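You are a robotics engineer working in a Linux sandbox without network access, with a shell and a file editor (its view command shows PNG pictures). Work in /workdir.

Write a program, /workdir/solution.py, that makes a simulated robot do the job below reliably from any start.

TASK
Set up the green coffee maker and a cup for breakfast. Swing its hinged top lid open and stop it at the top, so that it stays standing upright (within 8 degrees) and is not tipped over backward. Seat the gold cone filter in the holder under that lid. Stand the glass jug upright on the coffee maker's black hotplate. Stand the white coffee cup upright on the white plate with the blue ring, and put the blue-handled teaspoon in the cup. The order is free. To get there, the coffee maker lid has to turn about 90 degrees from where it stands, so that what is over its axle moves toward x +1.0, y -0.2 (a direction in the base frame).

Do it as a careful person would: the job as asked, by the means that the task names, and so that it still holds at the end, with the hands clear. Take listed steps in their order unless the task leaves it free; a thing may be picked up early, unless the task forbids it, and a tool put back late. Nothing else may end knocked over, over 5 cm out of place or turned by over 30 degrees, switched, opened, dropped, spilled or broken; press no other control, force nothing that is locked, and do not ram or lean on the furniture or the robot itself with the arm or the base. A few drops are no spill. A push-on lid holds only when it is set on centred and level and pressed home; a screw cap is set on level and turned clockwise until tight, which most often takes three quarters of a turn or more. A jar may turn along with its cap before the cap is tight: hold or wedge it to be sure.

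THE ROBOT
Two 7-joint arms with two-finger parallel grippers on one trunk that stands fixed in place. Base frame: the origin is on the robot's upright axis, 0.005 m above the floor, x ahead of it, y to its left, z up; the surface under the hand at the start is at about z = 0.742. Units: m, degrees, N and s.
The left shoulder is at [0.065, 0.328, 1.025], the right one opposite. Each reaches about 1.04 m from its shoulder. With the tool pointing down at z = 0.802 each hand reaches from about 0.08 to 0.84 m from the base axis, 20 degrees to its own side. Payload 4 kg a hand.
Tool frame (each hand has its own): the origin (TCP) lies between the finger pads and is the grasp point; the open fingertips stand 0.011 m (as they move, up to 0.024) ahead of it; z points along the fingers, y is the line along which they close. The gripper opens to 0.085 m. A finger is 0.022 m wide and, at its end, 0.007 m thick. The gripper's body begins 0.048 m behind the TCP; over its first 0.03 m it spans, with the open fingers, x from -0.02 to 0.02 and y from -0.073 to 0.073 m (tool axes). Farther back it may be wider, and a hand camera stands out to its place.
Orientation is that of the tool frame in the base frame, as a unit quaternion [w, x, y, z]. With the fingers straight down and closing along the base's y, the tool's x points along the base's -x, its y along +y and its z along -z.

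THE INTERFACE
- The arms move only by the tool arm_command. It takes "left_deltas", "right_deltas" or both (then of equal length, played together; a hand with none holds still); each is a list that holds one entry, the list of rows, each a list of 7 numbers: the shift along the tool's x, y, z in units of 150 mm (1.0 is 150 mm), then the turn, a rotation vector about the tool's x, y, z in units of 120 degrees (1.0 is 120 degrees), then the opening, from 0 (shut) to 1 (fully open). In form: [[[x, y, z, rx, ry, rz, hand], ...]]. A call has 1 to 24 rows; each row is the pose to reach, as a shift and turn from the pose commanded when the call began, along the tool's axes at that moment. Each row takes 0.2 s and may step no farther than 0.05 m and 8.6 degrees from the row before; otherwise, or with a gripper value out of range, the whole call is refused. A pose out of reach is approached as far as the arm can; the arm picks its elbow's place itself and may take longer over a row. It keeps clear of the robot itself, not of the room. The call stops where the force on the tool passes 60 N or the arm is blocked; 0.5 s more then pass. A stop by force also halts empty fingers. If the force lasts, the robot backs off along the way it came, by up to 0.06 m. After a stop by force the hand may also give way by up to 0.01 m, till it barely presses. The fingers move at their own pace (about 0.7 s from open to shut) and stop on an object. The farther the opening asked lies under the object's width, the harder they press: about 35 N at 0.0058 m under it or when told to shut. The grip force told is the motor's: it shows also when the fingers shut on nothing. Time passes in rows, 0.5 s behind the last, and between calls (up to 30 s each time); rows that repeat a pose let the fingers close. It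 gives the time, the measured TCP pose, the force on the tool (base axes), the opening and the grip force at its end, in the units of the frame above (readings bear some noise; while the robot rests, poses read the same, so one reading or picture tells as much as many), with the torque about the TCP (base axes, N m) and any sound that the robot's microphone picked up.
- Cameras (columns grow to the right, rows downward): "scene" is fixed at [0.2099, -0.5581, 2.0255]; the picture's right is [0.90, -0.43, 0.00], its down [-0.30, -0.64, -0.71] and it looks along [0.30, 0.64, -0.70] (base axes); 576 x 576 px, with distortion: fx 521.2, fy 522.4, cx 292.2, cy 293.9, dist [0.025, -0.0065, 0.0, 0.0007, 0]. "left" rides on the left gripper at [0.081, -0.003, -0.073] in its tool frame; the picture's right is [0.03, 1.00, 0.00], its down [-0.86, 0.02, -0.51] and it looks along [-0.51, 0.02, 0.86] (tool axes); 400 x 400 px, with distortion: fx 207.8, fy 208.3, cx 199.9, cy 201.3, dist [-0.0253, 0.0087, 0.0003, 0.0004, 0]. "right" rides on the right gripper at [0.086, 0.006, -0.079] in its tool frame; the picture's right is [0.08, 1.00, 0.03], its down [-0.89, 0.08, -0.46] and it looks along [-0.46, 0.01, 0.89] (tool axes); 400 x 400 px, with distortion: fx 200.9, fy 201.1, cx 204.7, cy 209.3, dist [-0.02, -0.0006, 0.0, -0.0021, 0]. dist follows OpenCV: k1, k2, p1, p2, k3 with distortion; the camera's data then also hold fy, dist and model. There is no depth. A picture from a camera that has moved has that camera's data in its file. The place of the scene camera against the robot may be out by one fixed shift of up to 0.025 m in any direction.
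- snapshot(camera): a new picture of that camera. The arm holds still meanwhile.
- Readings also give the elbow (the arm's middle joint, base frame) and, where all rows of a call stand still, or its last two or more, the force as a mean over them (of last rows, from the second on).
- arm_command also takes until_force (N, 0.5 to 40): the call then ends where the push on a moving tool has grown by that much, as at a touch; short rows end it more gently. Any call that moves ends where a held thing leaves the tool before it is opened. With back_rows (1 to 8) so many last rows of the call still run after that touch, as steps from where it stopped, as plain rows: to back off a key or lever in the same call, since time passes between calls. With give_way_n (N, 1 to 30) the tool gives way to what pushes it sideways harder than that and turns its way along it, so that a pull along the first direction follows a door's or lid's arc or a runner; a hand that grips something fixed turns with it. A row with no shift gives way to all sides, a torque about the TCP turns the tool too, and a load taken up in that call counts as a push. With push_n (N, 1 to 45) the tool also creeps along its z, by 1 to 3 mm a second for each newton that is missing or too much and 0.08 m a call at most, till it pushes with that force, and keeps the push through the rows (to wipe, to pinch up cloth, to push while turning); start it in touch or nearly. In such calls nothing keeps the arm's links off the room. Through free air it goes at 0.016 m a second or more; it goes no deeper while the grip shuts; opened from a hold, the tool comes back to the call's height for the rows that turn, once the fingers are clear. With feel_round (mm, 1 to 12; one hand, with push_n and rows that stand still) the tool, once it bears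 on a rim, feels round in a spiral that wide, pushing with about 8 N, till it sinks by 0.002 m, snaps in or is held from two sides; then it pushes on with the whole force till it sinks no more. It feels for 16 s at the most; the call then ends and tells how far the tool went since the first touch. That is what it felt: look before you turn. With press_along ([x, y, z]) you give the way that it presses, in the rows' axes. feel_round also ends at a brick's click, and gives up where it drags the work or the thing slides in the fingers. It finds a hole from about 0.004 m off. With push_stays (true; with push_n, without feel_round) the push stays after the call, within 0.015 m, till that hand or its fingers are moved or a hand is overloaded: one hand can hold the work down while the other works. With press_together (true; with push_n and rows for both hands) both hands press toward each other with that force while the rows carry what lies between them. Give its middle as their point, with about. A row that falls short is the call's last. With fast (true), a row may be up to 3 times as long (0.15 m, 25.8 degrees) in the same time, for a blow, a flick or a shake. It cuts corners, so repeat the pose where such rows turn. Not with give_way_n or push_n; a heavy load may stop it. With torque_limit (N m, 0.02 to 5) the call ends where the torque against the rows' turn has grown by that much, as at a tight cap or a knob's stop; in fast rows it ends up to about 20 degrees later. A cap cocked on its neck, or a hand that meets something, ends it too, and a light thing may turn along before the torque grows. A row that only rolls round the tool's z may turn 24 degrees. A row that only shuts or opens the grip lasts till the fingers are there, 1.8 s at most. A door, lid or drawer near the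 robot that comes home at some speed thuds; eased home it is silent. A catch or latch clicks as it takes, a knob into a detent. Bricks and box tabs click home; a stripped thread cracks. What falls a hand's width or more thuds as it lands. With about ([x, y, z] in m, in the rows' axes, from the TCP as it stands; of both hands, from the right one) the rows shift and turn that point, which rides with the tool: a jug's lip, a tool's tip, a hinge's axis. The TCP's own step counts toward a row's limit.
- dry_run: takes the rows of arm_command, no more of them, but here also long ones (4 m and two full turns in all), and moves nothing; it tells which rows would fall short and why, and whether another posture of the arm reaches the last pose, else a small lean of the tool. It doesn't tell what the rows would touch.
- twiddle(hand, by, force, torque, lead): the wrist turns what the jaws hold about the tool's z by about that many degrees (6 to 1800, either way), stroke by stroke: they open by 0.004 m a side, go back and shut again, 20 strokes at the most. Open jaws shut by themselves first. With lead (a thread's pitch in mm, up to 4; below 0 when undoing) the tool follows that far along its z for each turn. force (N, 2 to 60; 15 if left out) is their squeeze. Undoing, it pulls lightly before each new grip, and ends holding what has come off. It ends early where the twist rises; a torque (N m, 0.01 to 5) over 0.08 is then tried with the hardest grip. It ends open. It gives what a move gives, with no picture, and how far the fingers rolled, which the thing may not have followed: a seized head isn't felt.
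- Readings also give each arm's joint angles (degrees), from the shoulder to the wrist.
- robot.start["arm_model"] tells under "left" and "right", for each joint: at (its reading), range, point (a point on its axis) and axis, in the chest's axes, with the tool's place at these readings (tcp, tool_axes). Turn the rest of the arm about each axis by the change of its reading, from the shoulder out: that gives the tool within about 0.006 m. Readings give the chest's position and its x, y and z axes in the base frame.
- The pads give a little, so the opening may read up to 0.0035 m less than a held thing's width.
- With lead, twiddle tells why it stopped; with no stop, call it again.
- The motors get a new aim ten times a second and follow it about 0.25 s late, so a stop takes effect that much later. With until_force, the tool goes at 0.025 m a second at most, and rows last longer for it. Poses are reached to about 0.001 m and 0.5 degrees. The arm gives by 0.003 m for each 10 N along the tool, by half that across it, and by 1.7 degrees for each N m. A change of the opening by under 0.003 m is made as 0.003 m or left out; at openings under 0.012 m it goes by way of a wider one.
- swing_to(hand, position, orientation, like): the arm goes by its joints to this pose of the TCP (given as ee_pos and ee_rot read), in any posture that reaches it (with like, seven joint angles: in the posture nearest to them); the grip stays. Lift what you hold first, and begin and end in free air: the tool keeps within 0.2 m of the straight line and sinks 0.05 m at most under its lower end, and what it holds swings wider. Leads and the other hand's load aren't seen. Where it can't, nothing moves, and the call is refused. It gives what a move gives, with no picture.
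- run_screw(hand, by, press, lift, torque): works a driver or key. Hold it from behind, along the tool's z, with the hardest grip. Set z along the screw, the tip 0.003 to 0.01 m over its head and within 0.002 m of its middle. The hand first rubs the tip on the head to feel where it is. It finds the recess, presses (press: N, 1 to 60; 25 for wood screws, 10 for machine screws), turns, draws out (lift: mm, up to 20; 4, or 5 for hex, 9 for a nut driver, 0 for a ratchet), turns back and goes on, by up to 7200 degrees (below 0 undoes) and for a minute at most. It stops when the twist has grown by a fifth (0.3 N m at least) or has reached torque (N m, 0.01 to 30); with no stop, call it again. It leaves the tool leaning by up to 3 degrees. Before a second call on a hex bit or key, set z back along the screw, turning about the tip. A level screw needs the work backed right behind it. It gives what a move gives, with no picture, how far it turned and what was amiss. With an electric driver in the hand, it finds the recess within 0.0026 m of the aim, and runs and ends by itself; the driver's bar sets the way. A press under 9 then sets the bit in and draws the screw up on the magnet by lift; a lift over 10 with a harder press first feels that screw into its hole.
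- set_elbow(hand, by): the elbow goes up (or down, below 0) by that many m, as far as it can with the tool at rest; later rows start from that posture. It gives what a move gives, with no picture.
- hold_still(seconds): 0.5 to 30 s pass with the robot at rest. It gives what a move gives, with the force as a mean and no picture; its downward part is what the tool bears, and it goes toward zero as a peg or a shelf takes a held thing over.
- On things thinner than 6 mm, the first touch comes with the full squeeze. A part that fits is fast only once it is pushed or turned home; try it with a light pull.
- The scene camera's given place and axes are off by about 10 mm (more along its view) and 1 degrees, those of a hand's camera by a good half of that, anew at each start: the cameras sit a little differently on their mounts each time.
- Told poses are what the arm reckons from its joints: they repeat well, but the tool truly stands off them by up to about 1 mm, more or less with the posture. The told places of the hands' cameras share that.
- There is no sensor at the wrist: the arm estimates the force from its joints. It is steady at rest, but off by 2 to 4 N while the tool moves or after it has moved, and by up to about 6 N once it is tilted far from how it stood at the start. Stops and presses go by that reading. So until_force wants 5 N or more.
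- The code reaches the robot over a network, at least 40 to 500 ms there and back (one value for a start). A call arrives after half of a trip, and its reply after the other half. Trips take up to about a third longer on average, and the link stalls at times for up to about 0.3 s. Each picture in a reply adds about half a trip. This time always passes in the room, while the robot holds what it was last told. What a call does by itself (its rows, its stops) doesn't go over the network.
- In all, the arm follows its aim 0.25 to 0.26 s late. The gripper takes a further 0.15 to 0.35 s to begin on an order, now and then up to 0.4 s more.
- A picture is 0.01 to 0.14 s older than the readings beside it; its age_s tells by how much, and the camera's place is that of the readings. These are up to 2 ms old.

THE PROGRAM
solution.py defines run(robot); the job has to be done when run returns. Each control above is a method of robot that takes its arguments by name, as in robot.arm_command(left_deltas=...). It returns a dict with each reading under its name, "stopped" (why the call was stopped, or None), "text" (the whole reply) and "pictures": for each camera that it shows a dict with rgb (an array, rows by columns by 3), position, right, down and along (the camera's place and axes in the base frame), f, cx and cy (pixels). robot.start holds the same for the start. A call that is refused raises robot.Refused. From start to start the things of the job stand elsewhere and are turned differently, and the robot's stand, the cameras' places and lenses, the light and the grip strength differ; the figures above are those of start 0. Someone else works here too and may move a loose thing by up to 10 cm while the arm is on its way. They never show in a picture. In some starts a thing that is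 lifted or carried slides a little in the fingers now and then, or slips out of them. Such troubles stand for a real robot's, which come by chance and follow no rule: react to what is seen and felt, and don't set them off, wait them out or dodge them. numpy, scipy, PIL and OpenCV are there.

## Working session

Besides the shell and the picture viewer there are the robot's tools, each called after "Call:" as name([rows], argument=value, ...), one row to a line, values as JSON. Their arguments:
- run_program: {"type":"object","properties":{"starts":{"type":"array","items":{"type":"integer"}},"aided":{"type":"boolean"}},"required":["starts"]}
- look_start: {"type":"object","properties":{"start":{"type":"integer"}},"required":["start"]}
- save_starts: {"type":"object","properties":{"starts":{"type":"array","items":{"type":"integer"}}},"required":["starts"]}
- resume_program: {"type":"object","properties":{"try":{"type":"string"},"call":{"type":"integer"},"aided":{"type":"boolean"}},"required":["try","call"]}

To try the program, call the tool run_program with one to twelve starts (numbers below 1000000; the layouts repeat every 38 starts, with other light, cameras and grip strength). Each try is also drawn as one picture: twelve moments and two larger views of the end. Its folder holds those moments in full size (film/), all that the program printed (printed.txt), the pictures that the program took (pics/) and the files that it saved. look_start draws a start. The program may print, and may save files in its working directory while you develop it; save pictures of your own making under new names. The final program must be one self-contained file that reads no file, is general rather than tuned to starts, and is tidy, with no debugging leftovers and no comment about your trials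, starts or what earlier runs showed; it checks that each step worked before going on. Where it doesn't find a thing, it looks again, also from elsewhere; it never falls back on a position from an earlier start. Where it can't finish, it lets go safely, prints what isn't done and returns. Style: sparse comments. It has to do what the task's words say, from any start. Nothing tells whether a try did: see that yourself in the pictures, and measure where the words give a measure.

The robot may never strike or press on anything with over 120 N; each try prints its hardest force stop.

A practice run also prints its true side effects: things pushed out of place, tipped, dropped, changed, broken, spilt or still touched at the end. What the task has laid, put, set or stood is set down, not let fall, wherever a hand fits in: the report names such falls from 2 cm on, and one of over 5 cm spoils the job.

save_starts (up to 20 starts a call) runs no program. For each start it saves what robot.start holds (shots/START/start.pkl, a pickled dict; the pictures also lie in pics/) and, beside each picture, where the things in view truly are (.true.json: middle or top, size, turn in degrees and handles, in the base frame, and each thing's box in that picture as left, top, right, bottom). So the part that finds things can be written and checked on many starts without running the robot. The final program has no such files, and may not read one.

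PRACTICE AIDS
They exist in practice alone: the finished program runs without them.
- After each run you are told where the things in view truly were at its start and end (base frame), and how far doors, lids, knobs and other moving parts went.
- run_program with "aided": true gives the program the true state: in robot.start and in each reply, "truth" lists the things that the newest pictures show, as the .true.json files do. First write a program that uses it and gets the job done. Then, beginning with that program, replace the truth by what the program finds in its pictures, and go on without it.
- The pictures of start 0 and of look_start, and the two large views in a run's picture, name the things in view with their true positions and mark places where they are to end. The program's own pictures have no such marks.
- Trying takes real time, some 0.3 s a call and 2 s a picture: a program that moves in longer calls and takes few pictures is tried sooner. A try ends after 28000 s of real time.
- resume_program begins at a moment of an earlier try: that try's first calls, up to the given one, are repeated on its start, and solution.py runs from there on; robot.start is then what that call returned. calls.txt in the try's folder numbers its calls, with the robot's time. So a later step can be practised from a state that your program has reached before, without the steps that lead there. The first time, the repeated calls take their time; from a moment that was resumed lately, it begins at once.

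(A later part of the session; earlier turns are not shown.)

```bash
cd /workdir; for r in 111 117 125 138 142; do echo == $r; awk '/plan spoon/{f=1} f' runs/022_start$r/log.txt | grep -v -E " lid [0-9-]+\.[0-9] sup|None| see " | cut -c1-120 | head -11; done; echo; awk '$1>205 && $1<262' runs/022_start111/log.txt | grep -v None | cut -c1-150
```

```text
== 111
 347.2 plan spoon ('left', 0.0, [62.0, 48.0, 42.0, 75.0, -8.0, 23.0, -32.0]) 0.0s
 347.2 plan spoon ('right', 0.0, [27.0, 54.0, 3.0, 28.0, -2.0, 97.0, -120.0]) 0.2s
 352.1  grip l 0.04 0.0403 
 366.8  move l [0.7514, -0.0604, 0.9489] off 1.1 F [1.0, -0.4, 1.9] w 0.0403 7  
 371.5  move l [0.7689, -0.0624, 0.9327] off 5.7 F [-1.6, -0.4, 7.1] w 0.0403 7  
 372.5  move l [0.769, -0.0624, 0.9327] off 2.5 F [-1.4, 0.1, 5.4] w 0.0403   
 381.3  move l [0.6452, -0.0664, 0.9328] off 2.6 F [4.4, -0.8, 3.1] w 0.0403 12  
 383.1  move l [0.5949, -0.0639, 0.9737] off 2.6 F [0.7, -0.9, 0.5] w 0.0403   
 397.4    TRUE teaspoon [0.636, -0.073, 0.913] -84.0 0 0.91
 397.4 plan spoon ('right', 0.0, [40.0, 60.0, 54.0, 24.0, -36.0, 107.0, 77.0]) 0.1s
 402.1  grip r 0.026 0.0259 
== 117
 275.9 plan spoon ('right', 0.0, [33.0, 36.0, 27.0, 97.0, -87.0, 17.0, 82.0]) 0.0s
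 275.9 plan spoon ('right', 0.0, [30.0, 50.0, 4.0, 40.0, 7.0, 91.0, -97.0]) 0.1s
 280.0  grip r 0.04 0.0399 
 289.0  move r [0.7608, -0.11, 0.939] off 0.6 F [0.0, -2.1, -1.2] w 0.0399 7  
 293.4  move r [0.7783, -0.1044, 0.9211] off 5.1 F [-1.3, -2.9, -1.1] w 0.0399 7  the force on the tool changed by as mu
 294.2  move r [0.7768, -0.1045, 0.9233] off 1.5 F [-0.2, -0.3, 0.2] w 0.0399   
 302.3  move r [0.651, -0.1142, 0.9222] off 0.7 F [1.9, -1.7, 0.8] w 0.0399 12  
 303.9  move r [0.6053, -0.1295, 0.9653] off 0.9 F [-0.5, -2.2, -0.1] w 0.0399   
 310.5    TRUE teaspoon [0.651, -0.135, 0.902] -36.0 0 0.898
 310.5 plan spoon ('right', 0.0, [14.0, 40.0, -37.0, 71.0, 44.0, 76.0, 89.0]) 0.2s
 314.3  grip r 0.026 0.0261 
== 125
 302.1 plan spoon ('right', 0.2, [18.0, 49.0, 18.0, 42.0, -22.0, 81.0, -136.0]) 0.0s
 306.3  grip r 0.026 0.026 
 325.9  move r [0.7228, -0.1346, 0.9537] off 1.7 F [0.0, 0.1, 0.4] w 0.026 7  
 330.9  move r [0.7284, -0.1328, 0.9262] off 3.9 F [-0.7, -0.2, 6.3] w 0.026 7  
 331.9  move r [0.7284, -0.1328, 0.9262] off 2.5 F [-0.2, 0.0, 3.9] w 0.026   
 336.9  grip r 0 0.0108 
 338.1  move r [0.7295, -0.1339, 0.9544] off 2.8 F [0.5, -0.2, -0.6] w 0.0108   
 340.9  move r [0.5792, -0.0701, 1.0482] off 1.0 F [1.0, -0.2, -0.6] w 0.0108   
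 343.5  move r [0.4356, -0.0062, 1.0898] off 1.3 F [1.2, -0.5, 0.8] w 0.0108   
 343.5    TRUE teaspoon [0.436, -0.003, 1.044] -105.0 65 0.982
 358.6 held spoon sup 0.51 mm 1.2 deg 1.6 e 2 > 2
== 138
 308.4 plan spoon ('right', 0.0, [44.0, 38.0, 52.0, 90.0, -66.0, 47.0, 64.0]) 0.0s
 308.4 plan spoon ('right', 0.0, [28.0, 36.0, 1.0, 67.0, 10.0, 77.0, -89.0]) 0.1s
 312.9  grip r 0.04 0.0403 
 321.6  move r [0.7103, -0.1176, 0.9424] off 0.1 F [-1.0, -1.2, 1.9] w 0.0403 7  
 326.1  move r [0.7212, -0.1105, 0.9219] off 6.1 F [-0.5, -1.5, 2.6] w 0.0403 7  the force on the tool changed by as muc
 327.0  move r [0.7204, -0.1104, 0.924] off 0.9 F [-0.4, -1.5, 1.2] w 0.0403   
 335.3  move r [0.5964, -0.1381, 0.9233] off 0.8 F [1.4, -0.1, 0.1] w 0.0403 12  
 337.0  move r [0.5649, -0.1576, 0.9768] off 0.9 F [0.2, -1.6, -0.5] w 0.0403   
 341.2    TRUE teaspoon [0.604, -0.158, 0.901] -53.0 0 0.897
 341.2 plan spoon ('right', 0.1, [30.0, 35.0, 4.0, 69.0, 8.0, 74.0, -81.0]) 0.1s
 344.7  grip r 0.026 0.0262 
== 142
 321.1 plan spoon ('right', 0.0, [-160.0, -58.0, -130.0, 30.0, -54.0, 98.0, -101.0]) 0.1s
 324.5  grip r 0.026 0.026 
 342.7  move r [0.716, -0.1256, 0.9516] off 1.2 F [-1.3, -1.3, 0.5] w 0.026 7  
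 345.5  move r [0.7186, -0.1213, 0.9262] off 4.0 F [0.7, -1.7, 5.6] w 0.026 7  
 346.3  move r [0.7186, -0.1213, 0.9262] off 2.5 F [1.1, -1.2, 3.8] w 0.026   
 349.1  grip r 0 0.0112 
 350.1  move r [0.7194, -0.1223, 0.9561] off 0.9 F [-0.6, 0.3, 0.7] w 0.0112   
 352.8  move r [0.5604, -0.0425, 1.0449] off 1.5 F [-0.2, -1.3, 0.6] w 0.0112   
 355.4  move r [0.4083, 0.0481, 1.0809] off 1.2 F [0.4, -1.0, 0.5] w 0.0112   
 355.4    TRUE teaspoon [0.411, 0.055, 1.045] -105.0 65 0.982
 355.4 held spoon sup 0.44 mm 1.0 deg 1.9 e 1 > 1

 205.4 see 44-46 mak 0.63 e1 pla 0.58 e1 jug 0.64 e2 fil 0.79 e1 cup 0.64 e2 spo 0.78 e1 0.4s
 209.7  move l [0.5007, -0.0505, 1.0384] off 0.9 F [-0.4, -0.5, -1.6] w 0.0403 7  
 209.7 see 47-49 mak 0.63 e1 pla 0.59 e1 jug 0.65 e2 fil 0.79 e1 cup 0.66 e1 spo 0.78 e1 0.5s
 213.7  move l [0.5027, -0.0682, 1.0206] off 0.6 F [-0.1, 0.0, -1.5] w 0.0403 7  
 213.7 see 50-52 mak 0.65 e1 pla 0.55 e1 jug 0.64 e2 fil 0.78 e1 cup 0.63 e1 spo 0.77 e1 0.4s
 217.9  grip l 0 0.0061 
 219.6  move l [0.5038, -0.0681, 1.1012] off 50.1 F [-0.4, -0.4, -2.2] w 0.0   the held thing left the tool; the comma 
 221.8  grip l 0.04 0.04 
 221.8 !! filter: it has slipped out of the fingers
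 223.8  move l [0.499, -0.0231, 1.1483] off 0.3 F [-0.6, -1.3, -3.2] w 0.04   
 228.3    TRUE coffee filter [0.508, -0.093, 0.964] -82.0 0 0.91
 228.3 lid 90.6 sup 0.82 true 90.4 0.3s
 228.3 see 53-55 mak 0.67 e1 lid 0.82 e t91 pla 0.71 e1 jug 0.67 e2 fil 0.67 e1 cup 0.68 e1 spo 0.73 e1 0.8s
 228.3 plan filter ('left', np.float64(0.5), [24.0, 21.0, 5.0, 92.0, -51.0, 55.0, 89.0]) 0.1s
 232.4  grip l 0.04 0.04 
 237.3    TRUE coffee filter [0.532, -0.048, 0.964] -82.0 0 0.91
 237.3 see 56-58 mak 0.66 e1 pla 0.55 e1 jug 0.65 e2 fil 0.73 e1 cup 0.56 e1 spo 0.75 e1 0.6s
 237.3 !! filter: the filter has been moved
 241.2  move l [0.4958, 0.0037, 1.114] off 1.5 F [-0.4, -1.4, -2.8] w 0.04   
 244.4 lid 90.6 sup 0.81 true 90.4 0.3s
 244.4 see 59-61 mak 0.67 e1 lid 0.81 e t91 pla 0.72 e1 jug 0.68 e2 fil 0.64 e1 cup 0.61 e1 spo 0.73 e1 0.8s
 244.4 plan filter ('left', np.float64(0.5), [19.0, 23.0, 8.0, 90.0, -52.0, 62.0, 94.0]) 0.2s
 248.6  grip l 0.04 0.04 
 253.3 see 62-64 mak 0.63 e1 pla 0.65 e1 jug 0.62 e2 fil 0.76 e1 cup 0.58 e2 spo 0.77 e1 0.4s
 257.9  move l [0.5284, -0.0247, 1.0392] off 0.4 F [-0.7, 0.4, -2.2] w 0.04 7  
 257.9 see 65-67 mak 0.61 e1 pla 0.60 e1 jug 0.67 e2 fil 0.78 e1 cup 0.59 e2 spo 0.77 e1 0.4s
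 261.8  move l [0.531, -0.0418, 1.0213] off 0.5 F [0.8, 1.0, 0.4] w 0.04 7  
 261.8 see 68-70 mak 0.64 e1 pla 0.60 e1 jug 0.63 e2 fil 0.78 e1 cup 0.56 e1 spo 0.77 e1 0.4s
```

Call:
run_program(starts=[118,119,120,121,122,123,124,126,127,128,129,130], aided=true)

```text
start 118: the program ran to its end; ended at 317 s after 176 calls; force stops 0; side effects: none; picture: runs/023_start118/film.png
truly, at the start (base frame, m): coffee maker lid middle [0.678, 0.025, 1.219], turned to -0.0 degrees (shut 0.0, open 100.0); coffee filter middle [0.401, -0.179, 0.959], turned -89.0 degrees; coffee jug middle [0.409, 0.19, 0.975], turned -117.0 degrees; coffee maker hotplate top [0.63, 0.034, 0.935], turned -100.0 degrees; coffee cup middle [0.593, -0.144, 0.933], turned -105.0 degrees; side plate middle [0.43, 0.017, 0.916], turned -89.0 degrees; teaspoon middle [0.667, -0.242, 0.911], turned 85.0 degrees; hob plus key middle [0.415, 0.38, 0.878], slid to -0.0 (shut 0.0, open 0.002); hob minus key middle [0.42, 0.429, 0.878], slid to -0.0 (shut 0.0, open 0.002); small front ring key middle [0.43, 0.518, 0.878], slid to -0.0 (shut 0.0, open 0.002); large back ring key middle [0.437, 0.58, 0.878], slid to -0.0 (shut 0.0, open 0.002); oven temperature dial middle [0.352, 0.423, 0.774], turned to 0.0 degrees (shut 0.0, open 300.0); small back ring key middle [0.444, 0.641, 0.878], slid to -0.0 (shut 0.0, open 0.002); tap spout middle [0.68, -0.584, 0.998], turned to 0.0 degrees (shut -20.0, open 75.0); washing-up liquid cap middle [0.788, -0.264, 1.088], turned -96.0 degrees; coffee maker switch middle [0.542, -0.003, 0.921], turned to -10.0 degrees (shut -10.0, open 10.0)
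truly, at the end (base frame, m): coffee maker lid middle [0.808, 0.001, 1.349], turned to 89.6 degrees (shut 0.0, open 100.0); coffee filter middle [0.634, 0.032, 1.151], turned -44.0 degrees; coffee jug middle [0.605, 0.027, 1.005], turned -160.0 degrees; coffee maker hotplate top [0.63, 0.034, 0.935], turned -100.0 degrees; coffee cup middle [0.426, 0.005, 0.941], turned -106.0 degrees; side plate middle [0.43, 0.017, 0.916], turned -89.0 degrees; teaspoon middle [0.444, -0.007, 0.97], turned 128.0 degrees; coffee cup1 top [0.43, 0.018, 0.918], turned -106.0 degrees; hob plus key middle [0.415, 0.38, 0.878], slid to -0.0 (shut 0.0, open 0.002); hob minus key middle [0.42, 0.429, 0.878], slid to -0.0 (shut 0.0, open 0.002)
truly, parts that move: coffee maker lid turns from 0 (shut) to 100 (open) degrees: -0 at the start, -0 to 89.6 on the way, 89.6 at the end; hob plus key slides from 0 (shut) to 2 (open) mm: -0 at the start, -0 to -0 on the way, -0 at the end; hob minus key slides from 0 (shut) to 2 (open) mm: -0 at the start, -0 to -0 on the way, -0 at the end; small front ring key slides from 0 (shut) to 2 (open) mm: -0 at the start, -0 to -0 on the way, -0 at the end; large back ring key slides from 0 (shut) to 2 (open) mm: -0 at the start, -0 to -0 on the way, -0 at the end; oven temperature dial turns from 0 (shut) to 300 (open) degrees: 0 at the start, 0 to 0 on the way, 0 at the end; small back ring key slides from 0 (shut) to 2 (open) mm: -0 at the start, -0 to -0 on the way, -0 at the end; tap spout turns from -20 (shut) to 75 (open) degrees: 0 at the start, 0 to 0 on the way, 0 at the end
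152 ROWS right False [ 33.  22. -13.  71. -69. -43.  76.] [ 29.   3.   6.  83. -54.  -4.  73.]
316 All done.

start 119: the program ran to its end; ended at 378 s after 261 calls; force stops 0; side effects: none; picture: runs/023_start119/film.png
truly, at the start (base frame, m): coffee maker lid middle [0.701, 0.181, 1.205], turned to -0.0 degrees (shut 0.0, open 100.0); coffee filter middle [0.447, -0.069, 0.946], turned -62.0 degrees; coffee jug middle [0.434, 0.284, 0.962], turned 12.0 degrees; coffee maker hotplate top [0.652, 0.18, 0.922], turned -90.0 degrees; coffee cup middle [0.711, 0.022, 0.918], turned -7.0 degrees; side plate middle [0.45, 0.092, 0.902], turned -73.0 degrees; teaspoon middle [0.612, -0.029, 0.896], turned 111.0 degrees; coffee cup1 top [0.698, 0.024, 0.896], turned -7.0 degrees; hob plus key middle [0.376, 0.48, 0.864], slid to -0.0 (shut 0.0, open 0.002); hob minus key middle [0.372, 0.53, 0.864], slid to -0.0 (shut 0.0, open 0.002); coffee maker switch middle [0.572, 0.128, 0.908], turned to -10.0 degrees (shut -10.0, open 10.0); small front ring key middle [0.366, 0.619, 0.864], slid to -0.0 (shut 0.0, open 0.002); coffee maker middle [0.701, 0.18, 1.045], turned -90.0 degrees; oven temperature dial middle [0.306, 0.511, 0.76], turned to 0.0 degrees (shut 0.0, open 300.0); large back ring key middle [0.361, 0.681, 0.864], slid to -0.0 (shut 0.0, open 0.002)
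truly, at the end (base frame, m): coffee maker lid middle [0.833, 0.181, 1.336], turned to 89.6 degrees (shut 0.0, open 100.0); coffee filter middle [0.65, 0.181, 1.138], turned -30.0 degrees; coffee jug middle [0.639, 0.2, 0.992], turned 122.0 degrees; coffee maker hotplate top [0.652, 0.18, 0.922], turned -90.0 degrees; coffee cup middle [0.463, 0.088, 0.926], turned -7.0 degrees; side plate middle [0.45, 0.092, 0.902], turned -73.0 degrees; teaspoon middle [0.476, 0.082, 0.953], turned 165.0 degrees; coffee cup1 top [0.45, 0.089, 0.904], turned -7.0 degrees; hob plus key middle [0.376, 0.48, 0.864], slid to -0.0 (shut 0.0, open 0.002); hob minus key middle [0.372, 0.53, 0.864], slid to -0.0 (shut 0.0, open 0.002)
truly, parts that move: coffee maker lid turns from 0 (shut) to 100 (open) degrees: -0 at the start, -0 to 89.6 on the way, 89.6 at the end; hob plus key slides from 0 (shut) to 2 (open) mm: -0 at the start, -0 to -0 on the way, -0 at the end; hob minus key slides from 0 (shut) to 2 (open) mm: -0 at the start, -0 to -0 on the way, -0 at the end; coffee maker switch turns from -10 (shut) to 10 (open) degrees: -10 at the start, -10 to -10 on the way, -10 at the end; small front ring key slides from 0 (shut) to 2 (open) mm: -0 at the start, -0 to -0 on the way, -0 at the end; oven temperature dial turns from 0 (shut) to 300 (open) degrees: 0 at the start, 0 to 0 on the way, 0 at the end; large back ring key slides from 0 (shut) to 2 (open) mm: -0 at the start, -0 to -0 on the way, -0 at the end; tap spout turns from -20 (shut) to 75 (open) degrees: 0 at the start, 0 to 0 on the way, 0 at the end
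82 jug: there is no way on from here
213 ROWS right False [ 21.  38. -44.  54. -56. -30.  85.] [ 16.  16. -16.  72. -49.   6.  82.]
328 spoon: it has slipped out of the fingers
377 All done.

start 120: the program ran to its end; ended at 340 s after 190 calls; force stops 0; side effects: none; picture: runs/023_start120/film.png
truly, at the start (base frame, m): coffee maker lid middle [0.66, 0.133, 1.206], turned to -0.0 degrees (shut 0.0, open 100.0); coffee filter middle [0.494, -0.111, 0.946], turned 180.0 degrees; coffee jug middle [0.354, 0.239, 0.962], turned 90.0 degrees; coffee maker hotplate top [0.611, 0.131, 0.922], turned -88.0 degrees; coffee cup middle [0.741, -0.047, 0.922], turned 113.0 degrees; side plate middle [0.409, 0.05, 0.904], turned -94.0 degrees; teaspoon middle [0.615, -0.037, 0.897], turned 62.0 degrees; coffee cup1 top [0.747, -0.061, 0.897], turned 113.0 degrees; hob plus key middle [0.325, 0.421, 0.865], slid to -0.0 (shut 0.0, open 0.002); hob minus key middle [0.319, 0.47, 0.865], slid to -0.0 (shut 0.0, open 0.002); small front ring key middle [0.309, 0.559, 0.865], slid to -0.0 (shut 0.0, open 0.002); coffee maker switch middle [0.533, 0.075, 0.908], turned to -10.0 degrees (shut -10.0, open 10.0); large back ring key middle [0.302, 0.62, 0.865], slid to -0.0 (shut 0.0, open 0.002); coffee maker middle [0.66, 0.133, 1.045], turned -88.0 degrees; oven temperature dial middle [0.254, 0.449, 0.761], turned to 0.0 degrees (shut 0.0, open 300.0); small back ring key middle [0.295, 0.682, 0.865], slid to -0.0 (shut 0.0, open 0.002)
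truly, at the end (base frame, m): coffee maker lid middle [0.792, 0.138, 1.336], turned to 89.6 degrees (shut 0.0, open 100.0); coffee filter middle [0.61, 0.131, 1.138], turned -179.0 degrees; filter holder top [0.607, 0.13, 1.084], turned -88.0 degrees; coffee jug middle [0.596, 0.152, 0.992], turned 124.0 degrees; coffee maker hotplate top [0.611, 0.131, 0.922], turned -88.0 degrees; coffee cup middle [0.403, 0.064, 0.931], turned 113.0 degrees; side plate middle [0.409, 0.05, 0.904], turned -94.0 degrees; teaspoon middle [0.425, 0.022, 0.963], turned 131.0 degrees; coffee cup1 top [0.409, 0.05, 0.906], turned 113.0 degrees; hob plus key middle [0.325, 0.421, 0.865], slid to -0.0 (shut 0.0, open 0.002); hob minus key middle [0.319, 0.47, 0.865], slid to -0.0 (shut 0.0, open 0.002); small front ring key middle [0.309, 0.559, 0.865], slid to -0.0 (shut 0.0, open 0.002)
truly, parts that move: coffee maker lid turns from 0 (shut) to 100 (open) degrees: -0 at the start, -0 to 89.6 on the way, 89.6 at the end; hob plus key slides from 0 (shut) to 2 (open) mm: -0 at the start, -0 to -0 on the way, -0 at the end; hob minus key slides from 0 (shut) to 2 (open) mm: -0 at the start, -0 to -0 on the way, -0 at the end; small front ring key slides from 0 (shut) to 2 (open) mm: -0 at the start, -0 to -0 on the way, -0 at the end; coffee maker switch turns from -10 (shut) to 10 (open) degrees: -10 at the start, -10 to -10 on the way, -10 at the end; large back ring key slides from 0 (shut) to 2 (open) mm: -0 at the start, -0 to -0 on the way, -0 at the end; oven temperature dial turns from 0 (shut) to 300 (open) degrees: 0 at the start, 0 to 0 on the way, 0 at the end; small back ring key slides from 0 (shut) to 2 (open) mm: -0 at the start, -0 to -0 on the way, -0 at the end
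148 ROWS right False [ 20.  34. -50.  65. -53. -47.  83.] [ 20.  11. -19.  79. -44.  -7.  77.]
271 spoon: the spoon has been moved
339 All done.

start 121: the program ran to its end; ended at 359 s after 238 calls; force stops 0; side effects: none; picture: runs/023_start121/film.png
truly, at the start (base frame, m): coffee maker lid middle [0.658, 0.061, 1.223], turned to -0.0 degrees (shut 0.0, open 100.0); coffee filter middle [0.434, -0.178, 0.963], turned -77.0 degrees; coffee jug middle [0.375, 0.183, 0.979], turned -177.0 degrees; coffee maker hotplate top [0.609, 0.063, 0.939], turned -92.0 degrees; coffee cup middle [0.688, -0.11, 0.939], turned -12.0 degrees; side plate middle [0.399, -0.004, 0.921], turned -75.0 degrees; teaspoon middle [0.549, -0.179, 0.915], turned 100.0 degrees; coffee cup1 top [0.674, -0.107, 0.914], turned -12.0 degrees; hob plus key middle [0.348, 0.376, 0.881], slid to -0.0 (shut 0.0, open 0.002); hob minus key middle [0.346, 0.426, 0.881], slid to -0.0 (shut 0.0, open 0.002); small front ring key middle [0.344, 0.515, 0.881], slid to -0.0 (shut 0.0, open 0.002); large back ring key middle [0.342, 0.577, 0.881], slid to -0.0 (shut 0.0, open 0.002); oven temperature dial middle [0.279, 0.41, 0.777], turned to 0.0 degrees (shut 0.0, open 300.0); small back ring key middle [0.34, 0.639, 0.881], slid to -0.0 (shut 0.0, open 0.002); washing-up liquid cap middle [0.762, -0.212, 1.092], turned -53.0 degrees; coffee maker switch middle [0.527, 0.014, 0.925], turned to -10.0 degrees (shut -10.0, open 10.0)
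truly, at the end (base frame, m): coffee maker lid middle [0.791, 0.055, 1.353], turned to 89.7 degrees (shut 0.0, open 100.0); coffee filter middle [0.608, 0.063, 1.155], turned -45.0 degrees; coffee jug middle [0.597, 0.085, 1.009], turned 117.0 degrees; coffee maker hotplate top [0.609, 0.063, 0.939], turned -92.0 degrees; coffee cup middle [0.414, -0.008, 0.948], turned -13.0 degrees; side plate middle [0.399, -0.004, 0.921], turned -75.0 degrees; teaspoon middle [0.417, -0.033, 0.981], turned 121.0 degrees; hob plus key middle [0.348, 0.376, 0.881], slid to -0.0 (shut 0.0, open 0.002); hob minus key middle [0.346, 0.426, 0.881], slid to -0.0 (shut 0.0, open 0.002); small front ring key middle [0.344, 0.515, 0.881], slid to -0.0 (shut 0.0, open 0.002); large back ring key middle [0.342, 0.577, 0.881], slid to -0.0 (shut 0.0, open 0.002)
truly, parts that move: coffee maker lid turns from 0 (shut) to 100 (open) degrees: -0 at the start, -0 to 89.7 on the way, 89.7 at the end; hob plus key slides from 0 (shut) to 2 (open) mm: -0 at the start, -0 to -0 on the way, -0 at the end; hob minus key slides from 0 (shut) to 2 (open) mm: -0 at the start, -0 to -0 on the way, -0 at the end; small front ring key slides from 0 (shut) to 2 (open) mm: -0 at the start, -0 to -0 on the way, -0 at the end; large back ring key slides from 0 (shut) to 2 (open) mm: -0 at the start, -0 to -0 on the way, -0 at the end; oven temperature dial turns from 0 (shut) to 300 (open) degrees: 0 at the start, 0 to 0 on the way, 0 at the end; small back ring key slides from 0 (shut) to 2 (open) mm: -0 at the start, -0 to -0 on the way, -0 at the end; coffee maker switch turns from -10 (shut) to 10 (open) degrees: -10 at the start, -10 to -10 on the way, -10 at the end
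176 ROWS right False [ 13.  27. -50.  71. -57. -47.  82.] [ 16.   6. -19.  83. -47.  -7.  76.]
210 filter: it has slipped out of the fingers
359 All done.

start 122: the program ran to its end; ended at 310 s after 206 calls; force stops 0; side effects: none; picture: runs/023_start122/film.png
truly, at the start (base frame, m): coffee maker lid middle [0.662, 0.071, 1.218], turned to -0.0 degrees (shut 0.0, open 100.0); coffee filter middle [0.403, -0.127, 0.958], turned -94.0 degrees; coffee jug middle [0.404, 0.218, 0.974], turned -3.0 degrees; coffee maker hotplate top [0.614, 0.08, 0.934], turned -101.0 degrees; coffee cup middle [0.649, -0.087, 0.933], turned -114.0 degrees; side plate middle [0.407, 0.041, 0.916], turned -98.0 degrees; teaspoon middle [0.556, -0.165, 0.909], turned 11.0 degrees; coffee cup1 top [0.654, -0.074, 0.909], turned -114.0 degrees; hob plus key middle [0.401, 0.429, 0.877], slid to -0.0 (shut 0.0, open 0.002); hob minus key middle [0.407, 0.478, 0.877], slid to -0.0 (shut 0.0, open 0.002); small front ring key middle [0.418, 0.567, 0.877], slid to -0.0 (shut 0.0, open 0.002); tap spout middle [0.658, -0.537, 0.997], turned to 0.0 degrees (shut -20.0, open 75.0); oven temperature dial middle [0.339, 0.472, 0.772], turned to 0.0 degrees (shut 0.0, open 300.0); coffee maker switch middle [0.525, 0.045, 0.92], turned to -10.0 degrees (shut -10.0, open 10.0); large back ring key middle [0.426, 0.628, 0.877], slid to -0.0 (shut 0.0, open 0.002); washing-up liquid cap middle [0.762, -0.217, 1.087], turned -115.0 degrees
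truly, at the end (base frame, m): coffee maker lid middle [0.792, 0.046, 1.348], turned to 89.8 degrees (shut 0.0, open 100.0); coffee filter middle [0.613, 0.079, 1.15], turned -135.0 degrees; coffee jug middle [0.6, 0.1, 1.004], turned 125.0 degrees; coffee maker hotplate top [0.614, 0.08, 0.934], turned -101.0 degrees; coffee cup middle [0.401, 0.027, 0.942], turned -115.0 degrees; side plate middle [0.407, 0.041, 0.916], turned -98.0 degrees; teaspoon middle [0.391, 0.015, 0.972], turned 53.0 degrees; coffee cup1 top [0.407, 0.04, 0.917], turned -115.0 degrees; hob plus key middle [0.401, 0.429, 0.877], slid to -0.0 (shut 0.0, open 0.002); hob minus key middle [0.407, 0.478, 0.877], slid to -0.0 (shut 0.0, open 0.002)
truly, parts that move: coffee maker lid turns from 0 (shut) to 100 (open) degrees: -0 at the start, -0 to 89.8 on the way, 89.8 at the end; hob plus key slides from 0 (shut) to 2 (open) mm: -0 at the start, -0 to -0 on the way, -0 at the end; hob minus key slides from 0 (shut) to 2 (open) mm: -0 at the start, -0 to -0 on the way, -0 at the end; small front ring key slides from 0 (shut) to 2 (open) mm: -0 at the start, -0 to -0 on the way, -0 at the end; tap spout turns from -20 (shut) to 75 (open) degrees: 0 at the start, 0 to 0 on the way, 0 at the end; oven temperature dial turns from 0 (shut) to 300 (open) degrees: 0 at the start, 0 to 0 on the way, 0 at the end; coffee maker switch turns from -10 (shut) to 10 (open) degrees: -10 at the start, -10 to -10 on the way, -10 at the end; large back ring key slides from 0 (shut) to 2 (open) mm: -0 at the start, -0 to -0 on the way, -0 at the end
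169 ROWS right False [ 36.  25. -18.  66. -69. -48.  81.] [ 31.   5.   2.  80. -55.  -8.  76.]
171 ROWS right False [ 17.   6. -13.  79. -59. -10.  81.] [ 26. -14.  22.  93. -40.  32.  70.]
310 All done.

start 123: the program ran to its end; ended at 312 s after 202 calls; force stops 0; side effects: none; picture: runs/023_start123/film.png
truly, at the start (base frame, m): coffee maker lid middle [0.669, 0.104, 1.22], turned to -0.0 degrees (shut 0.0, open 100.0); coffee filter middle [0.434, -0.117, 0.961], turned -102.0 degrees; coffee jug middle [0.427, 0.244, 0.976], turned 14.0 degrees; coffee maker hotplate top [0.62, 0.106, 0.937], turned -93.0 degrees; coffee cup middle [0.678, -0.051, 0.934], turned 102.0 degrees; side plate middle [0.414, 0.063, 0.917], turned -100.0 degrees; teaspoon middle [0.629, -0.18, 0.911], turned -170.0 degrees; coffee cup1 top [0.68, -0.064, 0.911], turned 102.0 degrees; hob plus key middle [0.359, 0.42, 0.879], slid to -0.0 (shut 0.0, open 0.002); hob minus key middle [0.358, 0.47, 0.879], slid to -0.0 (shut 0.0, open 0.002); small front ring key middle [0.356, 0.559, 0.879], slid to -0.0 (shut 0.0, open 0.002); large back ring key middle [0.355, 0.621, 0.879], slid to -0.0 (shut 0.0, open 0.002); coffee maker switch middle [0.537, 0.058, 0.922], turned to -10.0 degrees (shut -10.0, open 10.0); oven temperature dial middle [0.291, 0.455, 0.775], turned to 0.0 degrees (shut 0.0, open 300.0); coffee maker middle [0.668, 0.104, 1.059], turned -93.0 degrees; washing-up liquid cap middle [0.759, -0.149, 1.089], turned -120.0 degrees
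truly, at the end (base frame, m): coffee maker lid middle [0.801, 0.098, 1.351], turned to 89.8 degrees (shut 0.0, open 100.0); coffee filter middle [0.619, 0.105, 1.153], turned -105.0 degrees; coffee jug middle [0.602, 0.125, 1.006], turned 133.0 degrees; coffee maker hotplate top [0.62, 0.106, 0.937], turned -93.0 degrees; coffee cup middle [0.419, 0.076, 0.942], turned 72.0 degrees; side plate middle [0.414, 0.063, 0.917], turned -100.0 degrees; teaspoon middle [0.442, 0.071, 0.971], turned -161.0 degrees; coffee cup1 top [0.415, 0.064, 0.919], turned 72.0 degrees; hob plus key middle [0.359, 0.42, 0.879], slid to -0.0 (shut 0.0, open 0.002); hob minus key middle [0.358, 0.47, 0.879], slid to -0.0 (shut 0.0, open 0.002); small front ring key middle [0.356, 0.559, 0.879], slid to -0.0 (shut 0.0, open 0.002)
truly, parts that move: coffee maker lid turns from 0 (shut) to 100 (open) degrees: -0 at the start, -0 to 89.8 on the way, 89.8 at the end; hob plus key slides from 0 (shut) to 2 (open) mm: -0 at the start, -0 to -0 on the way, -0 at the end; hob minus key slides from 0 (shut) to 2 (open) mm: -0 at the start, -0 to -0 on the way, -0 at the end; small front ring key slides from 0 (shut) to 2 (open) mm: -0 at the start, -0 to -0 on the way, -0 at the end; large back ring key slides from 0 (shut) to 2 (open) mm: -0 at the start, -0 to -0 on the way, -0 at the end; coffee maker switch turns from -10 (shut) to 10 (open) degrees: -10 at the start, -10 to -10 on the way, -10 at the end; oven temperature dial turns from 0 (shut) to 300 (open) degrees: 0 at the start, 0 to 0 on the way, 0 at the end; tap spout turns from -20 (shut) to 75 (open) degrees: 0 at the start, 0 to 0 on the way, 0 at the end
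177 ROWS right False [ 20.  32. -48.  64. -56. -49.  86.] [ 20.  10. -18.  78. -46.  -9.  79.]
312 All done.

start 124: the program ran to its end; ended at 311 s after 201 calls; force stops 0; side effects: none; picture: runs/023_start124/film.png
truly, at the start (base frame, m): coffee maker lid middle [0.653, 0.064, 1.213], turned to -0.0 degrees (shut 0.0, open 100.0); coffee filter middle [0.395, -0.165, 0.954], turned -108.0 degrees; coffee jug middle [0.425, 0.21, 0.97], turned 11.0 degrees; coffee maker hotplate top [0.604, 0.069, 0.93], turned -96.0 degrees; coffee cup middle [0.635, -0.125, 0.927], turned 178.0 degrees; side plate middle [0.413, 0.007, 0.91], turned -90.0 degrees; teaspoon middle [0.635, -0.211, 0.904], turned -159.0 degrees; coffee cup1 top [0.649, -0.125, 0.904], turned 178.0 degrees; hob plus key middle [0.363, 0.398, 0.872], slid to -0.0 (shut 0.0, open 0.002); hob minus key middle [0.365, 0.448, 0.872], slid to -0.0 (shut 0.0, open 0.002); small front ring key middle [0.368, 0.537, 0.872], slid to -0.0 (shut 0.0, open 0.002); large back ring key middle [0.37, 0.599, 0.872], slid to -0.0 (shut 0.0, open 0.002); oven temperature dial middle [0.297, 0.436, 0.768], turned to 0.0 degrees (shut 0.0, open 300.0); coffee maker switch middle [0.519, 0.025, 0.916], turned to -10.0 degrees (shut -10.0, open 10.0); tap spout middle [0.701, -0.543, 0.993], turned to 0.0 degrees (shut -20.0, open 75.0); small back ring key middle [0.372, 0.66, 0.872], slid to -0.0 (shut 0.0, open 0.002)
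truly, at the end (base frame, m): coffee maker lid middle [0.784, 0.05, 1.344], turned to 89.5 degrees (shut 0.0, open 100.0); coffee filter middle [0.603, 0.069, 1.146], turned -135.0 degrees; coffee jug middle [0.594, 0.091, 1.0], turned 115.0 degrees; coffee maker hotplate top [0.604, 0.069, 0.93], turned -96.0 degrees; coffee cup middle [0.399, 0.008, 0.935], turned 177.0 degrees; side plate middle [0.413, 0.007, 0.91], turned -90.0 degrees; teaspoon middle [0.44, 0.015, 0.964], turned -165.0 degrees; coffee cup1 top [0.412, 0.007, 0.912], turned 177.0 degrees; hob plus key middle [0.363, 0.398, 0.872], slid to -0.0 (shut 0.0, open 0.002); hob minus key middle [0.365, 0.448, 0.872], slid to -0.0 (shut 0.0, open 0.002); small front ring key middle [0.368, 0.537, 0.872], slid to -0.0 (shut 0.0, open 0.002)
truly, parts that move: coffee maker lid turns from 0 (shut) to 100 (open) degrees: -0 at the start, -0 to 89.5 on the way, 89.5 at the end; hob plus key slides from 0 (shut) to 2 (open) mm: -0 at the start, -0 to -0 on the way, -0 at the end; hob minus key slides from 0 (shut) to 2 (open) mm: -0 at the start, -0 to -0 on the way, -0 at the end; small front ring key slides from 0 (shut) to 2 (open) mm: -0 at the start, -0 to -0 on the way, -0 at the end; large back ring key slides from 0 (shut) to 2 (open) mm: -0 at the start, -0 to -0 on the way, -0 at the end; oven temperature dial turns from 0 (shut) to 300 (open) degrees: 0 at the start, 0 to 0 on the way, 0 at the end; coffee maker switch turns from -10 (shut) to 10 (open) degrees: -10 at the start, -10 to -10 on the way, -10 at the end; tap spout turns from -20 (shut) to 75 (open) degrees: 0 at the start, 0 to 0 on the way, 0 at the end
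167 ROWS right False [ 16.  28. -49.  72. -56. -53.  82.] [ 17.   7. -18.  83. -46. -11.  76.]
310 All done.

start 126: the program ran to its end; ended at 278 s after 173 calls; force stops 0; side effects: none; picture: runs/023_start126/film.png
truly, at the start (base frame, m): coffee maker lid middle [0.659, 0.107, 1.219], turned to -0.0 degrees (shut 0.0, open 100.0); coffee filter middle [0.481, -0.122, 0.959], turned -76.0 degrees; coffee jug middle [0.357, 0.276, 0.975], turned 103.0 degrees; coffee maker hotplate top [0.61, 0.111, 0.935], turned -95.0 degrees; coffee cup middle [0.621, -0.051, 0.932], turned -85.0 degrees; side plate middle [0.4, 0.055, 0.916], turned -94.0 degrees; teaspoon middle [0.613, -0.172, 0.909], turned -14.0 degrees; coffee cup1 top [0.62, -0.038, 0.909], turned -85.0 degrees; hob plus key middle [0.362, 0.435, 0.878], slid to -0.0 (shut 0.0, open 0.002); hob minus key middle [0.363, 0.485, 0.878], slid to -0.0 (shut 0.0, open 0.002); small front ring key middle [0.364, 0.574, 0.878], slid to -0.0 (shut 0.0, open 0.002); coffee maker switch middle [0.526, 0.066, 0.921], turned to -10.0 degrees (shut -10.0, open 10.0); oven temperature dial middle [0.295, 0.472, 0.774], turned to 0.0 degrees (shut 0.0, open 300.0); large back ring key middle [0.365, 0.636, 0.878], slid to -0.0 (shut 0.0, open 0.002); tap spout middle [0.719, -0.499, 0.998], turned to 0.0 degrees (shut -20.0, open 75.0); coffee maker middle [0.658, 0.107, 1.058], turned -95.0 degrees
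truly, at the end (base frame, m): coffee maker lid middle [0.791, 0.096, 1.349], turned to 89.7 degrees (shut 0.0, open 100.0); coffee filter middle [0.61, 0.111, 1.151], turned -45.0 degrees; coffee jug middle [0.599, 0.134, 1.005], turned 115.0 degrees; coffee maker hotplate top [0.61, 0.111, 0.935], turned -95.0 degrees; coffee cup middle [0.401, 0.043, 0.94], turned -85.0 degrees; side plate middle [0.4, 0.055, 0.916], turned -94.0 degrees; teaspoon middle [0.376, 0.07, 0.968], turned -31.0 degrees; coffee cup1 top [0.4, 0.056, 0.917], turned -85.0 degrees; hob plus key middle [0.362, 0.435, 0.878], slid to -0.0 (shut 0.0, open 0.002); hob minus key middle [0.363, 0.485, 0.878], slid to -0.0 (shut 0.0, open 0.002); small front ring key middle [0.364, 0.574, 0.878], slid to -0.0 (shut 0.0, open 0.002)
truly, parts that move: coffee maker lid turns from 0 (shut) to 100 (open) degrees: -0 at the start, -0 to 89.7 on the way, 89.7 at the end; hob plus key slides from 0 (shut) to 2 (open) mm: -0 at the start, -0 to -0 on the way, -0 at the end; hob minus key slides from 0 (shut) to 2 (open) mm: -0 at the start, -0 to -0 on the way, -0 at the end; small front ring key slides from 0 (shut) to 2 (open) mm: -0 at the start, -0 to -0 on the way, -0 at the end; coffee maker switch turns from -10 (shut) to 10 (open) degrees: -10 at the start, -10 to -10 on the way, -10 at the end; oven temperature dial turns from 0 (shut) to 300 (open) degrees: 0 at the start, 0 to 0 on the way, 0 at the end; large back ring key slides from 0 (shut) to 2 (open) mm: -0 at the start, -0 to -0 on the way, -0 at the end; tap spout turns from -20 (shut) to 75 (open) degrees: 0 at the start, 0 to 0 on the way, 0 at the end
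133 ROWS right False [ 23.  32. -48.  63. -58. -55.  88.] [ 22.  10. -18.  77. -47. -12.  80.]
278 All done.

start 127: the program ran to its end; ended at 358 s after 210 calls; force stops 0; side effects: none; picture: runs/023_start127/film.png
truly, at the start (base frame, m): coffee maker lid middle [0.662, 0.059, 1.218], turned to -0.0 degrees (shut 0.0, open 100.0); coffee filter middle [0.393, -0.144, 0.958], turned -98.0 degrees; coffee jug middle [0.443, 0.199, 0.974], turned -7.0 degrees; coffee maker hotplate top [0.613, 0.067, 0.934], turned -100.0 degrees; coffee cup middle [0.581, -0.118, 0.934], turned -15.0 degrees; side plate middle [0.395, 0.031, 0.916], turned -83.0 degrees; teaspoon middle [0.556, -0.201, 0.909], turned 7.0 degrees; coffee cup1 top [0.567, -0.114, 0.909], turned -15.0 degrees; hob plus key middle [0.393, 0.41, 0.876], slid to -0.0 (shut 0.0, open 0.002); hob minus key middle [0.398, 0.459, 0.876], slid to -0.0 (shut 0.0, open 0.002); small front ring key middle [0.406, 0.548, 0.876], slid to -0.0 (shut 0.0, open 0.002); large back ring key middle [0.412, 0.61, 0.876], slid to -0.0 (shut 0.0, open 0.002); oven temperature dial middle [0.329, 0.452, 0.772], turned to 0.0 degrees (shut 0.0, open 300.0); tap spout middle [0.672, -0.55, 0.997], turned to 0.0 degrees (shut -20.0, open 75.0); coffee maker switch middle [0.526, 0.028, 0.92], turned to -10.0 degrees (shut -10.0, open 10.0); coffee maker middle [0.662, 0.058, 1.057], turned -100.0 degrees
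truly, at the end (base frame, m): coffee maker lid middle [0.792, 0.037, 1.348], turned to 89.6 degrees (shut 0.0, open 100.0); coffee filter middle [0.614, 0.068, 1.15], turned -135.0 degrees; coffee jug middle [0.6, 0.087, 1.004], turned 126.0 degrees; coffee maker hotplate top [0.613, 0.067, 0.934], turned -100.0 degrees; coffee cup middle [0.41, 0.027, 0.943], turned -16.0 degrees; side plate middle [0.395, 0.031, 0.916], turned -83.0 degrees; teaspoon middle [0.368, 0.047, 0.975], turned -33.0 degrees; coffee cup1 top [0.395, 0.031, 0.918], turned -16.0 degrees; hob plus key middle [0.393, 0.41, 0.876], slid to -0.0 (shut 0.0, open 0.002); hob minus key middle [0.398, 0.459, 0.876], slid to -0.0 (shut 0.0, open 0.002)
truly, parts that move: coffee maker lid turns from 0 (shut) to 100 (open) degrees: -0 at the start, -0 to 89.6 on the way, 89.6 at the end; hob plus key slides from 0 (shut) to 2 (open) mm: -0 at the start, -0 to -0 on the way, -0 at the end; hob minus key slides from 0 (shut) to 2 (open) mm: -0 at the start, -0 to -0 on the way, -0 at the end; small front ring key slides from 0 (shut) to 2 (open) mm: -0 at the start, -0 to -0 on the way, -0 at the end; large back ring key slides from 0 (shut) to 2 (open) mm: -0 at the start, -0 to -0 on the way, -0 at the end; oven temperature dial turns from 0 (shut) to 300 (open) degrees: 0 at the start, 0 to 0 on the way, 0 at the end; tap spout turns from -20 (shut) to 75 (open) degrees: 0 at the start, 0 to 0 on the way, 0 at the end; coffee maker switch turns from -10 (shut) to 10 (open) degrees: -10 at the start, -10 to -10 on the way, -10 at the end
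184 ROWS right False [ 34.  24. -18.  69. -68. -46.  78.] [ 29.   4.   2.  81. -54.  -7.  74.]
186 ROWS right False [ 15.   5. -15.  81. -53.  -8.  75.] [ 25. -15.  22.  94. -40.  33.  69.]
203 filter: the filter has been moved
356 All done.

start 128: the program ran to its end; ended at 385 s after 224 calls; force stops 0; side effects: none; picture: runs/023_start128/film.png
truly, at the start (base frame, m): coffee maker lid middle [0.71, 0.093, 1.21], turned to -0.0 degrees (shut 0.0, open 100.0); coffee filter middle [0.514, -0.152, 0.951], turned -90.0 degrees; coffee jug middle [0.481, 0.211, 0.967], turned 10.0 degrees; coffee maker hotplate top [0.66, 0.095, 0.927], turned -92.0 degrees; coffee cup middle [0.744, -0.062, 0.926], turned -47.0 degrees; side plate middle [0.457, 0.032, 0.908], turned -81.0 degrees; teaspoon middle [0.684, -0.155, 0.901], turned 9.0 degrees; coffee cup1 top [0.734, -0.051, 0.901], turned -47.0 degrees; hob plus key middle [0.399, 0.408, 0.869], slid to -0.0 (shut 0.0, open 0.002); hob minus key middle [0.397, 0.458, 0.869], slid to -0.0 (shut 0.0, open 0.002); small front ring key middle [0.395, 0.547, 0.869], slid to -0.0 (shut 0.0, open 0.002); large back ring key middle [0.393, 0.609, 0.869], slid to -0.0 (shut 0.0, open 0.002); oven temperature dial middle [0.33, 0.442, 0.765], turned to 0.0 degrees (shut 0.0, open 300.0); coffee maker switch middle [0.578, 0.046, 0.913], turned to -10.0 degrees (shut -10.0, open 10.0)
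truly, at the end (base frame, m): coffee maker lid middle [0.842, 0.088, 1.341], turned to 89.7 degrees (shut 0.0, open 100.0); coffee filter middle [0.659, 0.095, 1.143], turned -120.0 degrees; coffee jug middle [0.645, 0.112, 0.997], turned 133.0 degrees; coffee maker hotplate top [0.66, 0.095, 0.927], turned -92.0 degrees; coffee cup middle [0.47, 0.024, 0.935], turned -29.0 degrees; side plate middle [0.457, 0.032, 0.908], turned -81.0 degrees; teaspoon middle [0.436, 0.054, 0.967], turned -47.0 degrees; coffee cup1 top [0.457, 0.031, 0.91], turned -29.0 degrees; hob plus key middle [0.399, 0.408, 0.869], slid to -0.0 (shut 0.0, open 0.002); hob minus key middle [0.397, 0.458, 0.869], slid to -0.0 (shut 0.0, open 0.002); small front ring key middle [0.395, 0.547, 0.869], slid to -0.0 (shut 0.0, open 0.002)
truly, parts that move: coffee maker lid turns from 0 (shut) to 100 (open) degrees: -0 at the start, -0 to 89.7 on the way, 89.7 at the end; hob plus key slides from 0 (shut) to 2 (open) mm: -0 at the start, -0 to -0 on the way, -0 at the end; hob minus key slides from 0 (shut) to 2 (open) mm: -0 at the start, -0 to -0 on the way, -0 at the end; small front ring key slides from 0 (shut) to 2 (open) mm: -0 at the start, -0 to -0 on the way, -0 at the end; large back ring key slides from 0 (shut) to 2 (open) mm: -0 at the start, -0 to -0 on the way, -0 at the end; oven temperature dial turns from 0 (shut) to 300 (open) degrees: 0 at the start, 0 to 0 on the way, 0 at the end; coffee maker switch turns from -10 (shut) to 10 (open) degrees: -10 at the start, -10 to -10 on the way, -10 at the end; tap spout turns from -20 (shut) to 75 (open) degrees: 0 at the start, 0 to 0 on the way, 0 at the end
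187 ROWS right False [ 19.  35. -46.  60. -56. -44.  85.] [ 19.  12. -16.  75. -46.  -5.  79.]
276 cup: it has slipped out of the fingers
384 All done.

start 129: the program ran to its end; ended at 306 s after 201 calls; force stops 0; side effects: none; picture: runs/023_start129/film.png
truly, at the start (base frame, m): coffee maker lid middle [0.675, 0.019, 1.213], turned to -0.0 degrees (shut 0.0, open 100.0); coffee filter middle [0.429, -0.193, 0.954], turned 71.0 degrees; coffee jug middle [0.448, 0.17, 0.969], turned -2.0 degrees; coffee maker hotplate top [0.626, 0.027, 0.93], turned -99.0 degrees; coffee cup middle [0.612, -0.132, 0.926], turned -85.0 degrees; side plate middle [0.398, -0.012, 0.91], turned 178.0 degrees; teaspoon middle [0.653, -0.222, 0.903], turned 12.0 degrees; coffee cup1 top [0.611, -0.119, 0.903], turned -85.0 degrees; hob plus key middle [0.406, 0.37, 0.872], slid to -0.0 (shut 0.0, open 0.002); hob minus key middle [0.41, 0.42, 0.872], slid to -0.0 (shut 0.0, open 0.002); small front ring key middle [0.419, 0.508, 0.872], slid to -0.0 (shut 0.0, open 0.002); large back ring key middle [0.425, 0.57, 0.872], slid to -0.0 (shut 0.0, open 0.002); oven temperature dial middle [0.342, 0.412, 0.768], turned to 0.0 degrees (shut 0.0, open 300.0); small back ring key middle [0.431, 0.632, 0.872], slid to -0.0 (shut 0.0, open 0.002); coffee maker switch middle [0.539, -0.011, 0.915], turned to -10.0 degrees (shut -10.0, open 10.0); tap spout middle [0.686, -0.589, 0.992], turned to 0.0 degrees (shut -20.0, open 75.0)
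truly, at the end (base frame, m): coffee maker lid middle [0.806, -0.003, 1.343], turned to 90.0 degrees (shut 0.0, open 100.0); coffee filter middle [0.63, 0.028, 1.146], turned 46.0 degrees; coffee jug middle [0.611, 0.046, 0.999], turned 127.0 degrees; coffee maker hotplate top [0.626, 0.027, 0.93], turned -99.0 degrees; coffee cup middle [0.399, -0.025, 0.934], turned -85.0 degrees; side plate middle [0.398, -0.012, 0.91], turned 178.0 degrees; teaspoon middle [0.375, 0.002, 0.962], turned -30.0 degrees; coffee cup1 top [0.398, -0.012, 0.911], turned -85.0 degrees; hob plus key middle [0.406, 0.37, 0.872], slid to -0.0 (shut 0.0, open 0.002); small front ring key middle [0.419, 0.508, 0.872], slid to -0.0 (shut 0.0, open 0.002)
truly, parts that move: coffee maker lid turns from 0 (shut) to 100 (open) degrees: -0 at the start, -0 to 90 on the way, 90 at the end; hob plus key slides from 0 (shut) to 2 (open) mm: -0 at the start, -0 to -0 on the way, -0 at the end; hob minus key slides from 0 (shut) to 2 (open) mm: -0 at the start, -0 to -0 on the way, -0 at the end; small front ring key slides from 0 (shut) to 2 (open) mm: -0 at the start, -0 to -0 on the way, -0 at the end; large back ring key slides from 0 (shut) to 2 (open) mm: -0 at the start, -0 to -0 on the way, -0 at the end; oven temperature dial turns from 0 (shut) to 300 (open) degrees: 0 at the start, 0 to 0 on the way, 0 at the end; small back ring key slides from 0 (shut) to 2 (open) mm: -0 at the start, -0 to -0 on the way, -0 at the end; coffee maker switch turns from -10 (shut) to 10 (open) degrees: -10 at the start, -10 to -10 on the way, -10 at the end
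172 ROWS right False [ 33.  20. -10.  74. -65. -38.  70.] [ 29.   2.   8.  85. -52.  -1.  69.]
305 All done.

start 130: the program ran to its end; ended at 328 s after 229 calls; force stops 0; side effects: none; picture: runs/023_start130/film.png
truly, at the start (base frame, m): coffee maker lid middle [0.673, 0.03, 1.215], turned to -0.0 degrees (shut 0.0, open 100.0); coffee filter middle [0.393, -0.217, 0.956], turned -86.0 degrees; coffee jug middle [0.423, 0.152, 0.972], turned 9.0 degrees; coffee maker hotplate top [0.624, 0.032, 0.932], turned -92.0 degrees; coffee cup middle [0.694, -0.167, 0.928], turned 54.0 degrees; side plate middle [0.418, -0.025, 0.912], turned -78.0 degrees; teaspoon middle [0.572, -0.258, 0.906], turned 172.0 degrees; coffee cup1 top [0.686, -0.178, 0.906], turned 54.0 degrees; hob plus key middle [0.362, 0.344, 0.874], slid to -0.0 (shut 0.0, open 0.002); hob minus key middle [0.36, 0.393, 0.874], slid to -0.0 (shut 0.0, open 0.002); small front ring key middle [0.357, 0.482, 0.874], slid to -0.0 (shut 0.0, open 0.002); large back ring key middle [0.355, 0.544, 0.874], slid to -0.0 (shut 0.0, open 0.002); oven temperature dial middle [0.293, 0.377, 0.77], turned to 0.0 degrees (shut 0.0, open 300.0); small back ring key middle [0.353, 0.606, 0.874], slid to -0.0 (shut 0.0, open 0.002); coffee maker switch middle [0.542, -0.017, 0.918], turned to -10.0 degrees (shut -10.0, open 10.0); large front ring key middle [0.351, 0.668, 0.874], slid to -0.0 (shut 0.0, open 0.002)
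truly, at the end (base frame, m): coffee maker lid middle [0.807, 0.025, 1.346], turned to 90.1 degrees (shut 0.0, open 100.0); coffee filter middle [0.626, 0.032, 1.148], turned -45.0 degrees; coffee jug middle [0.618, 0.054, 1.002], turned 103.0 degrees; coffee maker hotplate top [0.624, 0.032, 0.932], turned -92.0 degrees; coffee cup middle [0.426, -0.014, 0.936], turned 53.0 degrees; side plate middle [0.418, -0.025, 0.912], turned -78.0 degrees; teaspoon middle [0.443, -0.031, 0.963], turned 167.0 degrees; coffee cup1 top [0.418, -0.024, 0.914], turned 53.0 degrees; hob plus key middle [0.362, 0.344, 0.874], slid to -0.0 (shut 0.0, open 0.002); hob minus key middle [0.36, 0.393, 0.874], slid to -0.0 (shut 0.0, open 0.002)
truly, parts that move: coffee maker lid turns from 0 (shut) to 100 (open) degrees: -0 at the start, -0 to 90.1 on the way, 90.1 at the end; hob plus key slides from 0 (shut) to 2 (open) mm: -0 at the start, -0 to -0 on the way, -0 at the end; hob minus key slides from 0 (shut) to 2 (open) mm: -0 at the start, -0 to -0 on the way, -0 at the end; small front ring key slides from 0 (shut) to 2 (open) mm: -0 at the start, -0 to -0 on the way, -0 at the end; large back ring key slides from 0 (shut) to 2 (open) mm: -0 at the start, -0 to -0 on the way, -0 at the end; oven temperature dial turns from 0 (shut) to 300 (open) degrees: 0 at the start, 0 to 0 on the way, 0 at the end; small back ring key slides from 0 (shut) to 2 (open) mm: -0 at the start, -0 to -0 on the way, -0 at the end; coffee maker switch turns from -10 (shut) to 10 (open) degrees: -10 at the start, -10 to -10 on the way, -10 at the end
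328 All done.
```

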